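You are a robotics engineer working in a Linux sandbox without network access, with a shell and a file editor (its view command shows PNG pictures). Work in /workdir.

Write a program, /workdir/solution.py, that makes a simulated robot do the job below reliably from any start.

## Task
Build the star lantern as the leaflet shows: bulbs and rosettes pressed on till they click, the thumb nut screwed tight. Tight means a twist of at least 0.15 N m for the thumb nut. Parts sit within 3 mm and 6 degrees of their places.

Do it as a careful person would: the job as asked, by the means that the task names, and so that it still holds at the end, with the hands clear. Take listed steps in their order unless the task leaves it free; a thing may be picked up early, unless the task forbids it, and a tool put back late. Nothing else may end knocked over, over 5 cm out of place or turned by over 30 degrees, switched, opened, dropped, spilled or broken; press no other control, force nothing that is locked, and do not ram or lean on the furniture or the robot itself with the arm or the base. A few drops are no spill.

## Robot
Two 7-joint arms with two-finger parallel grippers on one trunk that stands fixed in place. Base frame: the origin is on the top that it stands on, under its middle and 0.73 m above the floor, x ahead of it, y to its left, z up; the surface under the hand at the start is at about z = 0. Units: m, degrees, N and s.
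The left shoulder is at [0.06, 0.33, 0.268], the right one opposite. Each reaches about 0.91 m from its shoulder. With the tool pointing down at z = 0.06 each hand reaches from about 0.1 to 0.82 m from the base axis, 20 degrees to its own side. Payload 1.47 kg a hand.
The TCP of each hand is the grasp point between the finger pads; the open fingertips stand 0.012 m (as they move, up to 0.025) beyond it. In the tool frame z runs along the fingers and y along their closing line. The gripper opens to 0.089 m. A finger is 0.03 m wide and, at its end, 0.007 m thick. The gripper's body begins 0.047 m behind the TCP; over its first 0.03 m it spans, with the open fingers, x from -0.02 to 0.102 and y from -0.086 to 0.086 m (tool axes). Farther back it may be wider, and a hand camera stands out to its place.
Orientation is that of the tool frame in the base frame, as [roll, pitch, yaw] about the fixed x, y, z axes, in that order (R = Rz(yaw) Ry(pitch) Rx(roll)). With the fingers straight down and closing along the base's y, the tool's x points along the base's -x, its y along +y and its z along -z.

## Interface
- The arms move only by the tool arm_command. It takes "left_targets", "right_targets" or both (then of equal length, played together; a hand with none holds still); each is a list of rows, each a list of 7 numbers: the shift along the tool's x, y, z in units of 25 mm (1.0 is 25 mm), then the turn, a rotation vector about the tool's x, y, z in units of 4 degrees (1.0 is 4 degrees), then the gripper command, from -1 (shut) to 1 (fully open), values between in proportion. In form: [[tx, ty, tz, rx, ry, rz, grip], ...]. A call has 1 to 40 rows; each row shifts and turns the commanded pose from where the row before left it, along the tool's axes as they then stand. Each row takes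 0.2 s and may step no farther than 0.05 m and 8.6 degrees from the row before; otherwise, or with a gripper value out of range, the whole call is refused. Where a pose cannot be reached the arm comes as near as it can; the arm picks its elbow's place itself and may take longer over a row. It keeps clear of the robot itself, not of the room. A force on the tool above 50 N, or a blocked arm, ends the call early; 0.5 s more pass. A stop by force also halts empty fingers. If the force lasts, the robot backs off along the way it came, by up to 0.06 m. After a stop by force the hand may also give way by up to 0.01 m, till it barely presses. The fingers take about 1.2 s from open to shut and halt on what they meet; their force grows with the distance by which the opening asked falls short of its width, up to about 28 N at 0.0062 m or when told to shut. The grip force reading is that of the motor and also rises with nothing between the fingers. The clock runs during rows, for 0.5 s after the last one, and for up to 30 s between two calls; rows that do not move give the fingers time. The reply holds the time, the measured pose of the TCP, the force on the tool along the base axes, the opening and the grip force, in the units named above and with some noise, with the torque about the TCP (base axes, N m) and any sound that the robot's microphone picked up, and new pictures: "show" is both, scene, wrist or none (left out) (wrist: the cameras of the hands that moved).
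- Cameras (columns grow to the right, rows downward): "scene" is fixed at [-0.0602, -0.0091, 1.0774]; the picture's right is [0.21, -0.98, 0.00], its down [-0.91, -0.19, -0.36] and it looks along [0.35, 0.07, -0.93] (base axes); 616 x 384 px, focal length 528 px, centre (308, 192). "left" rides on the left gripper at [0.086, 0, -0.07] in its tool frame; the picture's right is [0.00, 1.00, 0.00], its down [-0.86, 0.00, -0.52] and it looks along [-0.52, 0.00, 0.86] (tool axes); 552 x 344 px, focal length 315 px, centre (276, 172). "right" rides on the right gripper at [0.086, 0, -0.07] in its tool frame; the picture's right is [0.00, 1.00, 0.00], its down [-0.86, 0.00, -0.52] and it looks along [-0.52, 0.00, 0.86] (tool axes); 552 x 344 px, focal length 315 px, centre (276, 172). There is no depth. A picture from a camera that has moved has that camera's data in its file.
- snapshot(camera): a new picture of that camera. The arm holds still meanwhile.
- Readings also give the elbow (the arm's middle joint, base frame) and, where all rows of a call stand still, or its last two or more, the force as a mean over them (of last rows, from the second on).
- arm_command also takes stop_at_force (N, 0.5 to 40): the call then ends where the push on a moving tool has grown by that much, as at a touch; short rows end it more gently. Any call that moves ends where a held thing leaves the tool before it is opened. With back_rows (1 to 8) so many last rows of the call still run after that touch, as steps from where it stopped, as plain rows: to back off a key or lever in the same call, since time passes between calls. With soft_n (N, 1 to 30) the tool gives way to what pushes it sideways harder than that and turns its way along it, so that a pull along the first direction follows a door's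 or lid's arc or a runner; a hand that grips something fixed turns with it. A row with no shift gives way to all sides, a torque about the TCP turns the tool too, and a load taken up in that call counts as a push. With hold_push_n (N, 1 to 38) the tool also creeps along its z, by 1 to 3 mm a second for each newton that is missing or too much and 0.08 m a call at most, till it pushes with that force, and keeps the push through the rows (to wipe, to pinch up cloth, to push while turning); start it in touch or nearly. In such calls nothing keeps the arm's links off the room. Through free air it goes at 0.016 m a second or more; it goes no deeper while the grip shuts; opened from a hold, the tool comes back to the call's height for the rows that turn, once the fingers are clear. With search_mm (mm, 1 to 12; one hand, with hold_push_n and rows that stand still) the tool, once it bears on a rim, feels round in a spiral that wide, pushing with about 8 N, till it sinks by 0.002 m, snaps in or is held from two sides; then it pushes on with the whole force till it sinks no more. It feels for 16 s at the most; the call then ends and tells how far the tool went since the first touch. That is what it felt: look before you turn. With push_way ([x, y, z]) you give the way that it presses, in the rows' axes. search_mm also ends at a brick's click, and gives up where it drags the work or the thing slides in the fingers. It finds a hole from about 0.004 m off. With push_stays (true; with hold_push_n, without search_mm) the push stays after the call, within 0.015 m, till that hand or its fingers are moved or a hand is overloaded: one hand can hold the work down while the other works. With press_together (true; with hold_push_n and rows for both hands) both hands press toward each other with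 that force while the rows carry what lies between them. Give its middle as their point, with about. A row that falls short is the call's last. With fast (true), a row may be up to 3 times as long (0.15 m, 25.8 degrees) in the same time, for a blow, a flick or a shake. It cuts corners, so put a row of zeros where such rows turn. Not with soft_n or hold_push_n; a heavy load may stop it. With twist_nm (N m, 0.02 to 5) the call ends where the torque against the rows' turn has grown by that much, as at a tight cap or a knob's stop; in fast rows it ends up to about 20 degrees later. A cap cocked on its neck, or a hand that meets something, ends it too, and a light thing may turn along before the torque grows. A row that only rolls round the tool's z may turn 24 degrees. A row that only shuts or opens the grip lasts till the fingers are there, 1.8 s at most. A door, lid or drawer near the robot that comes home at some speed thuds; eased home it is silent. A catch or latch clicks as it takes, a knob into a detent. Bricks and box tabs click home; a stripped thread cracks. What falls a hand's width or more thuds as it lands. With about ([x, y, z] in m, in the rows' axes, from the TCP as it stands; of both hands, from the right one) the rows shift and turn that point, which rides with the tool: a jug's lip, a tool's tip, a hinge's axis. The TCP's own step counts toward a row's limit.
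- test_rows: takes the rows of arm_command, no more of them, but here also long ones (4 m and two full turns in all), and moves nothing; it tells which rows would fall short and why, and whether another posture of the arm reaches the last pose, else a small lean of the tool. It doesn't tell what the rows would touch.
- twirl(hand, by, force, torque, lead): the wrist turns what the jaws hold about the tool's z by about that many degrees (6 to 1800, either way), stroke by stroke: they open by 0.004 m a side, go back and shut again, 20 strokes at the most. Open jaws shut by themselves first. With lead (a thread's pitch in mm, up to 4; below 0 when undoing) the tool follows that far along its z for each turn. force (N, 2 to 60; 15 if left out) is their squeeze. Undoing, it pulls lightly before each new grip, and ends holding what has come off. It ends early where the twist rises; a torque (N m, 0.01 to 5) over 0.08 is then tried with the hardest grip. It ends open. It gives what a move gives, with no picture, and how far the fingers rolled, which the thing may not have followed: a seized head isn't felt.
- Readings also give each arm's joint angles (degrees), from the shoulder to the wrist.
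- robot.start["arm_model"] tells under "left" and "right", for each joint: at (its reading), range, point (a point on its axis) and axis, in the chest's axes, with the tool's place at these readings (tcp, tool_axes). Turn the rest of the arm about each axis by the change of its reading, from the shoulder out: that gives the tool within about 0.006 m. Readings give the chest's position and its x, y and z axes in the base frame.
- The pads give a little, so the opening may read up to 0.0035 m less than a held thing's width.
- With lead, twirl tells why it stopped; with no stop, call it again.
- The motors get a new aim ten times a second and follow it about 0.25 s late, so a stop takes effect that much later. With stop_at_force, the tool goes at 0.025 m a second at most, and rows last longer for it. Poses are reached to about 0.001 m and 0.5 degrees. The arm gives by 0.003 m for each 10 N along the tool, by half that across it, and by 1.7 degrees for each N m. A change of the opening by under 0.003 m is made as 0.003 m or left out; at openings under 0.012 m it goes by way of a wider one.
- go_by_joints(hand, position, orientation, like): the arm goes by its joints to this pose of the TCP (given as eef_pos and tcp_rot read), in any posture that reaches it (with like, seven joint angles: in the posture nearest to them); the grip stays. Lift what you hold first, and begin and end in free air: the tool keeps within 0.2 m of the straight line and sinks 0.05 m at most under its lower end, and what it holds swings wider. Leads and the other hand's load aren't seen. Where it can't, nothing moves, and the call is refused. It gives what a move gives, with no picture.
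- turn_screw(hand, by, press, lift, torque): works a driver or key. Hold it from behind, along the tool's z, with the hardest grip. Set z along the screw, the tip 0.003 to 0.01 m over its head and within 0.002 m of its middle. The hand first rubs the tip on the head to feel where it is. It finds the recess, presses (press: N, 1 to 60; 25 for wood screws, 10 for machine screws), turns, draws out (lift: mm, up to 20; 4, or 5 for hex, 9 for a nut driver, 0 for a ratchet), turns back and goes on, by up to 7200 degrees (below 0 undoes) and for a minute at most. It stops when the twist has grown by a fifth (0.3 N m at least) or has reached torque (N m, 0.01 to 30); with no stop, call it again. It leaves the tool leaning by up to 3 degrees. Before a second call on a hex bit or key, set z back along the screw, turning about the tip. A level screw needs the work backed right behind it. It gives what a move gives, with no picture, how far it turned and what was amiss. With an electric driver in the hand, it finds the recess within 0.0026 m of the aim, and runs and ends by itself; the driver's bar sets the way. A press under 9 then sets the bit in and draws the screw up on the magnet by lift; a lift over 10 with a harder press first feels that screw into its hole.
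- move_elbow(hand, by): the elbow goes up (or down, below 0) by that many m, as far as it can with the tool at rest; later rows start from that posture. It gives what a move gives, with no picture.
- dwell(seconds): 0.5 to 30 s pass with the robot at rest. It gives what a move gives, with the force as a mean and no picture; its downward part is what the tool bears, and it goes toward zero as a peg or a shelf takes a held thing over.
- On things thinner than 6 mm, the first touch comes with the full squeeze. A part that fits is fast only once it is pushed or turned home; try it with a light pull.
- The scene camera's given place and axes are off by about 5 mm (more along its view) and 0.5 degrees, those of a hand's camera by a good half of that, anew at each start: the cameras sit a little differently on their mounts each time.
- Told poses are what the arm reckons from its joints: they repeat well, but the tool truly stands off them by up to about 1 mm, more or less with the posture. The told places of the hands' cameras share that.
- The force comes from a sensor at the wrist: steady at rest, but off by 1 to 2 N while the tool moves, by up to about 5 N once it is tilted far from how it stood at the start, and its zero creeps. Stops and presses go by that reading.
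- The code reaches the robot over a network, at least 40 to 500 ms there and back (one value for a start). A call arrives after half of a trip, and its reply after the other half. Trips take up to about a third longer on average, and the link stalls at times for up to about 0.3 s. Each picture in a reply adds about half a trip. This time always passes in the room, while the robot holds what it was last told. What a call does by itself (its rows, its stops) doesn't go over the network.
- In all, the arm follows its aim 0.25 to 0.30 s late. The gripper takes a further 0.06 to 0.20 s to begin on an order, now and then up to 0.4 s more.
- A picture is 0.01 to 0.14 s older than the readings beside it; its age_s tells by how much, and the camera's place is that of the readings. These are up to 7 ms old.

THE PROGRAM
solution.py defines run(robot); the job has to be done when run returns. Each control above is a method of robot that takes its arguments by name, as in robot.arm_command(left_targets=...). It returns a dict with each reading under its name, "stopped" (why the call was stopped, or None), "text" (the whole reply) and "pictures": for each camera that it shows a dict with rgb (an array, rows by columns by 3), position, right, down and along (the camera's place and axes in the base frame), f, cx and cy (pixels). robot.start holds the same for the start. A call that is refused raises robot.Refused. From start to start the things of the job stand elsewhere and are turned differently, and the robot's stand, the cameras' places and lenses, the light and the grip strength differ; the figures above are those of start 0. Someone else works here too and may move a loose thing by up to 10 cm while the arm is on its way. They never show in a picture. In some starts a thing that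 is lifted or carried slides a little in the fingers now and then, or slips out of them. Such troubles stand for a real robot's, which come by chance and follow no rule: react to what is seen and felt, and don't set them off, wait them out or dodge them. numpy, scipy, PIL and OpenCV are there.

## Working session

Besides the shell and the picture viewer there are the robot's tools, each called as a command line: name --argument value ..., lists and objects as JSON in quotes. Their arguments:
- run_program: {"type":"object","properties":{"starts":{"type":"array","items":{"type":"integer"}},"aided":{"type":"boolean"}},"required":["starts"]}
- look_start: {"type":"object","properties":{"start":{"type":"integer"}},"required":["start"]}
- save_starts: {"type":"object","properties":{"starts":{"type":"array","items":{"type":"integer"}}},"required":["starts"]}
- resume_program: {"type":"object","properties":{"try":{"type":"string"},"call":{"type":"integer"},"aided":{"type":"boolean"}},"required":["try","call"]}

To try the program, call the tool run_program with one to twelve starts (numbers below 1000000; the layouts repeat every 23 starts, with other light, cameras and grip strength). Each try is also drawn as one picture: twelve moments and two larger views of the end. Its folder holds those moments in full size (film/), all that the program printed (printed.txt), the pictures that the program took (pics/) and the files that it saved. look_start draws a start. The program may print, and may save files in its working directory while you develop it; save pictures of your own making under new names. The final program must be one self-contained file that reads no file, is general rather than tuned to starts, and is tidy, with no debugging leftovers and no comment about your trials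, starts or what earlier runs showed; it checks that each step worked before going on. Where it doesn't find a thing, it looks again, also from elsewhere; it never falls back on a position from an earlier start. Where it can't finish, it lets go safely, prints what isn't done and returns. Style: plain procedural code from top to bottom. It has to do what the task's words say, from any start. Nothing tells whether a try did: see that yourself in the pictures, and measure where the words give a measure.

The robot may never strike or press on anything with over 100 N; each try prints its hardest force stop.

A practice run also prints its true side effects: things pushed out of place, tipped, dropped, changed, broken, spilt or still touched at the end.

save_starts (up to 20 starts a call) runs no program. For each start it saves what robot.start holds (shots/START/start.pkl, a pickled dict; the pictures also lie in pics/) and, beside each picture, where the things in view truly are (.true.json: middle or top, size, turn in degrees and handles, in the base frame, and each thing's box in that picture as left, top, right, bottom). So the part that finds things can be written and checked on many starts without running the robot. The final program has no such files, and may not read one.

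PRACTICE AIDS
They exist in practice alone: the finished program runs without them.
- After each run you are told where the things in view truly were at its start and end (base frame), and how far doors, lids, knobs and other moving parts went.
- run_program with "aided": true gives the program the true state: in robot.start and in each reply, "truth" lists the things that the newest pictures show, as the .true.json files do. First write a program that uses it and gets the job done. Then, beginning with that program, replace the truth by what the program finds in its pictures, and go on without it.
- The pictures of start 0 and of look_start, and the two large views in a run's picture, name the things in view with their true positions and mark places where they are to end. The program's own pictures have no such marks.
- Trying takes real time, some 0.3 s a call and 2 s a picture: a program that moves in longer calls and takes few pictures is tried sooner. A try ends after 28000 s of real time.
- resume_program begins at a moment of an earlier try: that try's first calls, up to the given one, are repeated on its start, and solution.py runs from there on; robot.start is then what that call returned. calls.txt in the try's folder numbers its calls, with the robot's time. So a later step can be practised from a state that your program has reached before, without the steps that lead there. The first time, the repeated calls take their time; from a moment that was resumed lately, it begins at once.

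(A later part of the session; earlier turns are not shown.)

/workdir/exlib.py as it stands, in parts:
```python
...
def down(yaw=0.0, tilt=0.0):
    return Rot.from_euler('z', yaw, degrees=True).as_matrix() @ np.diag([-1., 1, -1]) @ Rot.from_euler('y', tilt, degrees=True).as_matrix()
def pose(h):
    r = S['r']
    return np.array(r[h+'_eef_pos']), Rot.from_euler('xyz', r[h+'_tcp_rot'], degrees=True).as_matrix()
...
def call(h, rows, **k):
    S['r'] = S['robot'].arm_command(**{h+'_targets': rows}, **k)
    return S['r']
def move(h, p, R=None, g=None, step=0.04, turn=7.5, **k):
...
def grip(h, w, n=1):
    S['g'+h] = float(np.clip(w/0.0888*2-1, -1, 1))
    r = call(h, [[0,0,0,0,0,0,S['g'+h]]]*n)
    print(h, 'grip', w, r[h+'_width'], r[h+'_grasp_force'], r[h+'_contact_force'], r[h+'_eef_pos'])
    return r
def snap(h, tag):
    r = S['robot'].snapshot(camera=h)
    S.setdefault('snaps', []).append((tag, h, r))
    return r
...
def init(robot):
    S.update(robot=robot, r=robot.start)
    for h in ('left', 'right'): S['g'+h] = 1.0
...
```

```bash
cd /workdir; ls runs/003_start0 runs/003_start0/pics | head -80; cut -c1-260 runs/003_start0/printed.txt | tail -n +3 | head -40; head -5 runs/003_start0/calls.txt | cut -c1-300; head -1 runs/003_start0/printed.txt
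```

```text
runs/003_start0:
calls.txt
film
film.png
pics
printed.txt
snaps.pkl
solution.py

runs/003_start0/pics:
000_left.json
000_left.png
000_right.json
000_right.png
000_scene.json
000_scene.png
002_right.json
002_right.png
004_right.json
004_right.png
007_right.json
007_right.png
009_right.json
009_right.png
011_right.json
011_right.png
015_right.json
015_right.png
018_right.json
018_right.png
021_right.json
021_right.png
025_right.json
025_right.png
030_left.json
030_left.png
032_left.json
032_left.png
035_left.json
035_left.png
038_left.json
038_left.png
042_left.json
042_left.png
044_left.json
044_left.png
045_right.json
045_right.png
048_left.json
048_left.png
050_left.json
050_left.png
051_right.json
051_right.png
053_left.json
053_left.png
054_right.json
054_right.png
057_left.json
057_left.png
058_right.json
058_right.png
right t 1.8 err mm [-0.3  0.5 -0.3] deg [0.2 0.  0.1] F [0.1, 0.6, -0.1] w 0.0888 0.0 q [37.9, 33.5, 7.5, 72.5, 17.2, 96.8, -136.3] 
time: 1.8
left_eef_pos: [0.3702, 0.5497, 0.3452]
left_tcp_rot: [179.9, 0.1, -179.9]
left_contact_force: [-0.1, 0.0, 0.1]
left_moment: [0.01, -0.02, 0.0]
left_width: 0.0888
left_grasp_force: 0.1
left_joint angles: [-54.4, -20.0, 15.6, 117.0, 5.3, 82.2, 139.7]
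left_elbow: [0.0409, 0.279, 0.5611]
right_eef_pos: [0.3875, 0.0985, 0.2254]
right_tcp_rot: [-179.7, -31.0, 179.9]
right_contact_force: [0.1, 0.6, -0.1]
right_moment: [-0.07, 0.03, 0.04]
right_width: 0.0888
right_grasp_force: 0.0
right_joint angles: [37.9, 33.5, 7.5, 72.5, 17.2, 96.8, -136.3]
right_elbow: [0.217, -0.1992, 0.4841]
right joints allow a turn about the tool's z of: [330.0, -40.0]
chest position: [-0.0001, 0.0, 0.2681]
chest axes: [[1.0, 0.0, 0.0], [0.0, 1.0, 0.0], [0.0, 0.0, 1.0]]
dict_keys(['stopped', 'text', 'taken', 'truth', 'pictures'])
[{'name': 'lantern frame', 'centre': [0.35, 0.098, 0.029], 'size': [0.23, 0.248, 0.057], 'yaw': -84.0, 'tilt': 0, 'foot_top_z': [0.0, 0.058]}, {'name': 'star point', 'centre': [0.383, -0.225, 0.019], 'size': [0.092, 0.053, 0.038], 'yaw': 2.0, 'tilt': 0, 'foot_
right t 4.0 err mm [1.5 0.5 1. ] deg [-0.4 -0.1 -0.2] F [0.2, 0.2, -0.2] w 0.0888 0.1 q [44.0, 22.3, 7.6, 103.3, 9.9, 64.0, -134.0] 
right t 6.1 err mm [-1.4  0.2 -0.3] deg [0.2 0.1 0.1] F [0.2, -0.3, 0.2] w 0.0888 0.0 q [51.5, 15.8, 6.4, 117.6, -2.4, 47.0, -120.6] 
right t 7.4 err mm [ 0.4 -0.6  0.4] deg [0.1 0.  0.1] F [0.3, -0.3, 0.2] w 0.0888 0.0 q [52.0, 12.0, 7.5, 129.5, -2.6, 38.7, -118.6] 
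right t 9.1 err mm [ 0.3  0.2 -0.5] deg [-0.2 -0.1 -0. ] F [0.3, -0.5, 0.6] w 0.0888 0.1 q [68.9, 8.9, 5.6, 133.2, -42.4, 38.6, -71.8] 
right t 11.6 err mm [-0.1 -0.7 -0.2] deg [0.1 0.3 0.1] F [0.2, -0.1, 0.1] w 0.0888 0.0 q [59.1, -18.3, -19.5, 139.3, -6.9, 58.5, -135.8] 
right t 13.2 err mm [0.6 0.3 0.4] deg [-0.  -0.3 -0.2] F [0.1, 0.2, -0.6] w 0.0888 0.1 q [52.4, 22.4, -24.5, 111.9, 20.0, 66.8, -163.1] 
right t 16.7 err mm [ 2.2  4.  -1.3] deg [0.1 2.6 6.6] F [-0.1, 0.1, 0.6] w 0.0888 0.0 q [-63.8, 100.0, 101.7, 142.6, -86.3, 87.6, -175.2] 
right t 19.8 err mm [-0.3  0.6  0.8] deg [ 0.   0.2 -0.3] F [0.2, -0.2, 0.2] w 0.0888 0.0 q [-55.8, 77.8, 115.2, 130.1, -63.9, 100.6, -100.9] 
right t 21.5 err mm [ 0.4 -0.8 -0.6] deg [0.3 0.  0.1] F [0.5, -0.3, 0.3] w 0.0888 0.1 q [-52.2, 85.5, 96.0, 125.8, -91.2, 86.6, -125.9] 
right t 23.6 err mm [-0.2 -0.8 -0.4] deg [-0.3 -0.3  0.1] F [-0.1, -0.6, 0.5] w 0.0888 0.1 q [-82.9, 84.7, 120.1, 137.9, -63.4, 105.1, -119.8] 
right t 25.1 err mm [-0.7  0.2  0. ] deg [ 0.   0.4 -0.4] F [0.0, -0.1, 0.1] w 0.0888 0.0 q [-97.3, 94.7, 99.7, 145.3, -84.4, 99.7, -132.4] 
right t 27.6 err mm [0.6 0.9 0.1] deg [ 0.3 -0.2  0.2] F [0.1, -0.1, 0.1] w 0.0888 0.1 q [-69.1, 75.1, 127.4, 136.0, -52.2, 103.1, -103.3] 
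left t 29.6 err mm [ 0.5  0.  -0.7] deg [-0.2 -0.1 -0.1] F [0.0, 0.1, -0.1] w 0.0888 0.1 q [-39.2, -40.9, 31.6, 151.9, 21.9, 66.0, 156.6] 
left t 31.8 err mm [-0.1 -0.6  0.8] deg [0.3 0.3 0.1] F [-0.2, 0.1, -0.1] w 0.0888 0.1 q [-122.4, -22.4, 123.0, 131.7, 22.0, 59.0, 164.0] 
left t 33.9 err mm [-1.1  0.1  0. ] deg [-0.1 -0.4  0.2] F [-0.5, 0.4, 0.0] w 0.0888 0.0 q [-141.4, 21.0, 133.3, 165.5, -27.3, 22.3, 174.2] 
left t 35.5 err mm [-3.6  9.9 -0.2] deg [12.9  0.2 71.9] F [-0.2, 0.2, -0.1] w 0.0888 0.0 q [-174.9, 15.8, 175.5, 166.5, -0.1, 19.3, 174.7] 
left t 37.8 err mm [-0.3  0.5 -0.4] deg [0.1 0.  0.1] F [0.0, -0.1, 0.0] w 0.0888 0.1 q [-176.4, 29.7, 162.5, 157.0, -10.8, 52.0, 174.8] 
1 1.8 s arm_command
2 1.9 s snapshot
3 4.0 s arm_command
4 4.2 s snapshot
5 6.1 s arm_command
['Refused', 'start']
```

```bash
cd /workdir; cat > mont.py <<'E'
import cv2, numpy as np, sys
def mont(ims, cols, out):
    h=max(i.shape[0] for i in ims); w=max(i.shape[1] for i in ims)
    ims=[cv2.copyMakeBorder(i,0,h-i.shape[0],0,w-i.shape[1],0) for i in ims]
    while len(ims)%cols: ims.append(np.zeros_like(ims[0]))
    cv2.imwrite(out,np.vstack([np.hstack(ims[i:i+cols]) for i in range(0,len(ims),cols)]))
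def crop(f,x,y,w,h,z):
    im=cv2.imread(f) if isinstance(f,str) else f
    im=cv2.copyMakeBorder(im,300,300,300,300,0)
    return cv2.resize(im[300+y:300+y+h,300+x:300+x+w],None,fx=z,fy=z,interpolation=cv2.INTER_CUBIC)
if __name__=='__main__':
    ims=[]
    for f in sys.argv[3:]:
        im=cv2.imread(f); cv2.putText(im,f.split('/')[-1][:-4],(3,14),0,0.5,(0,255,255),1); ims.append(im)
    mont(ims,int(sys.argv[2]),sys.argv[1])
E
P=runs/003_start0/pics; python3 mont.py v/a.png 3 $P/002_right.png $P/004_right.png $P/009_right.png $P/011_right.png $P/015_right.png $P/018_right.png $P/021_right.png $P/025_right.png $P/030_left.png $P/032_left.png $P/038_left.png $P/045_right.png
```

```text
(no output)
```

View /workdir/v/a.png

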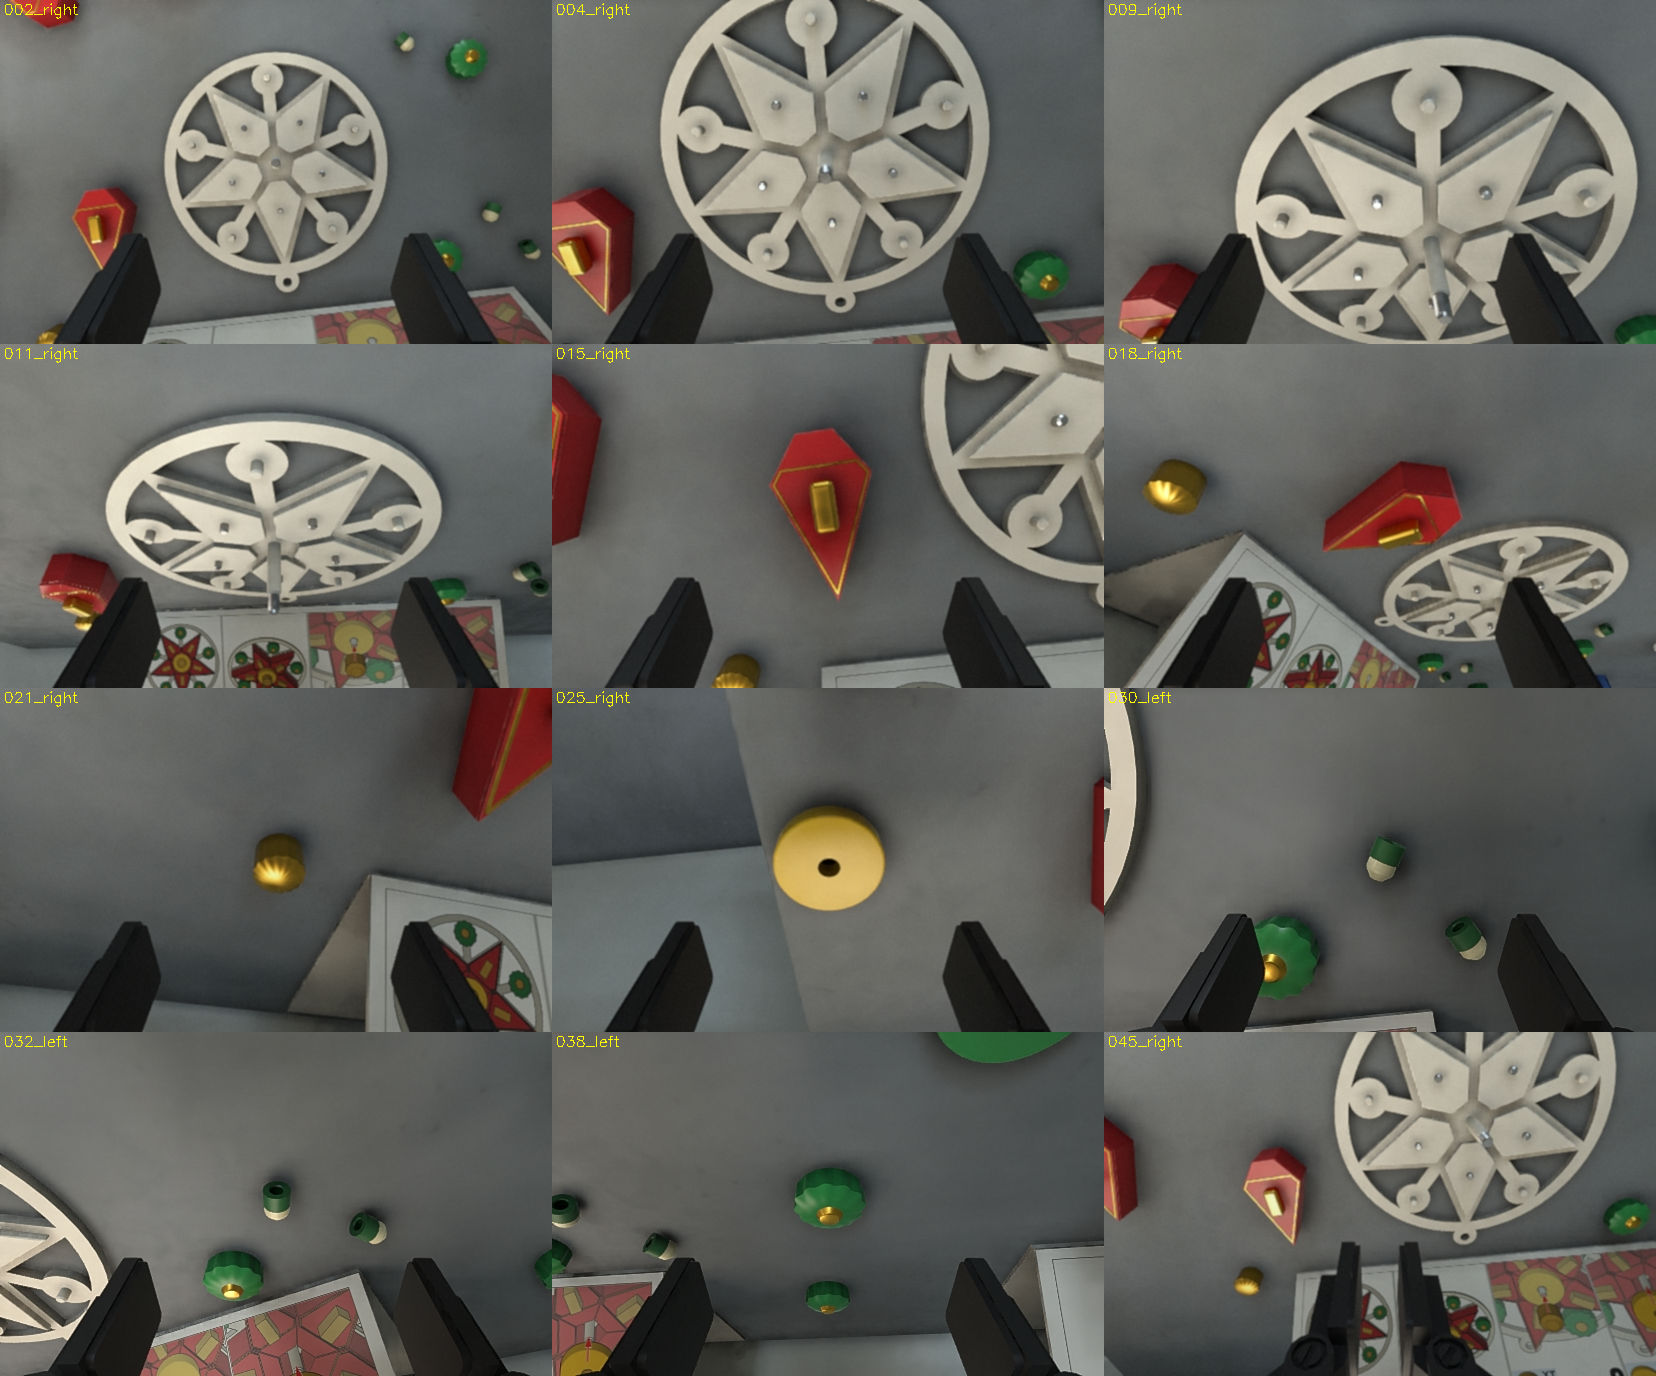

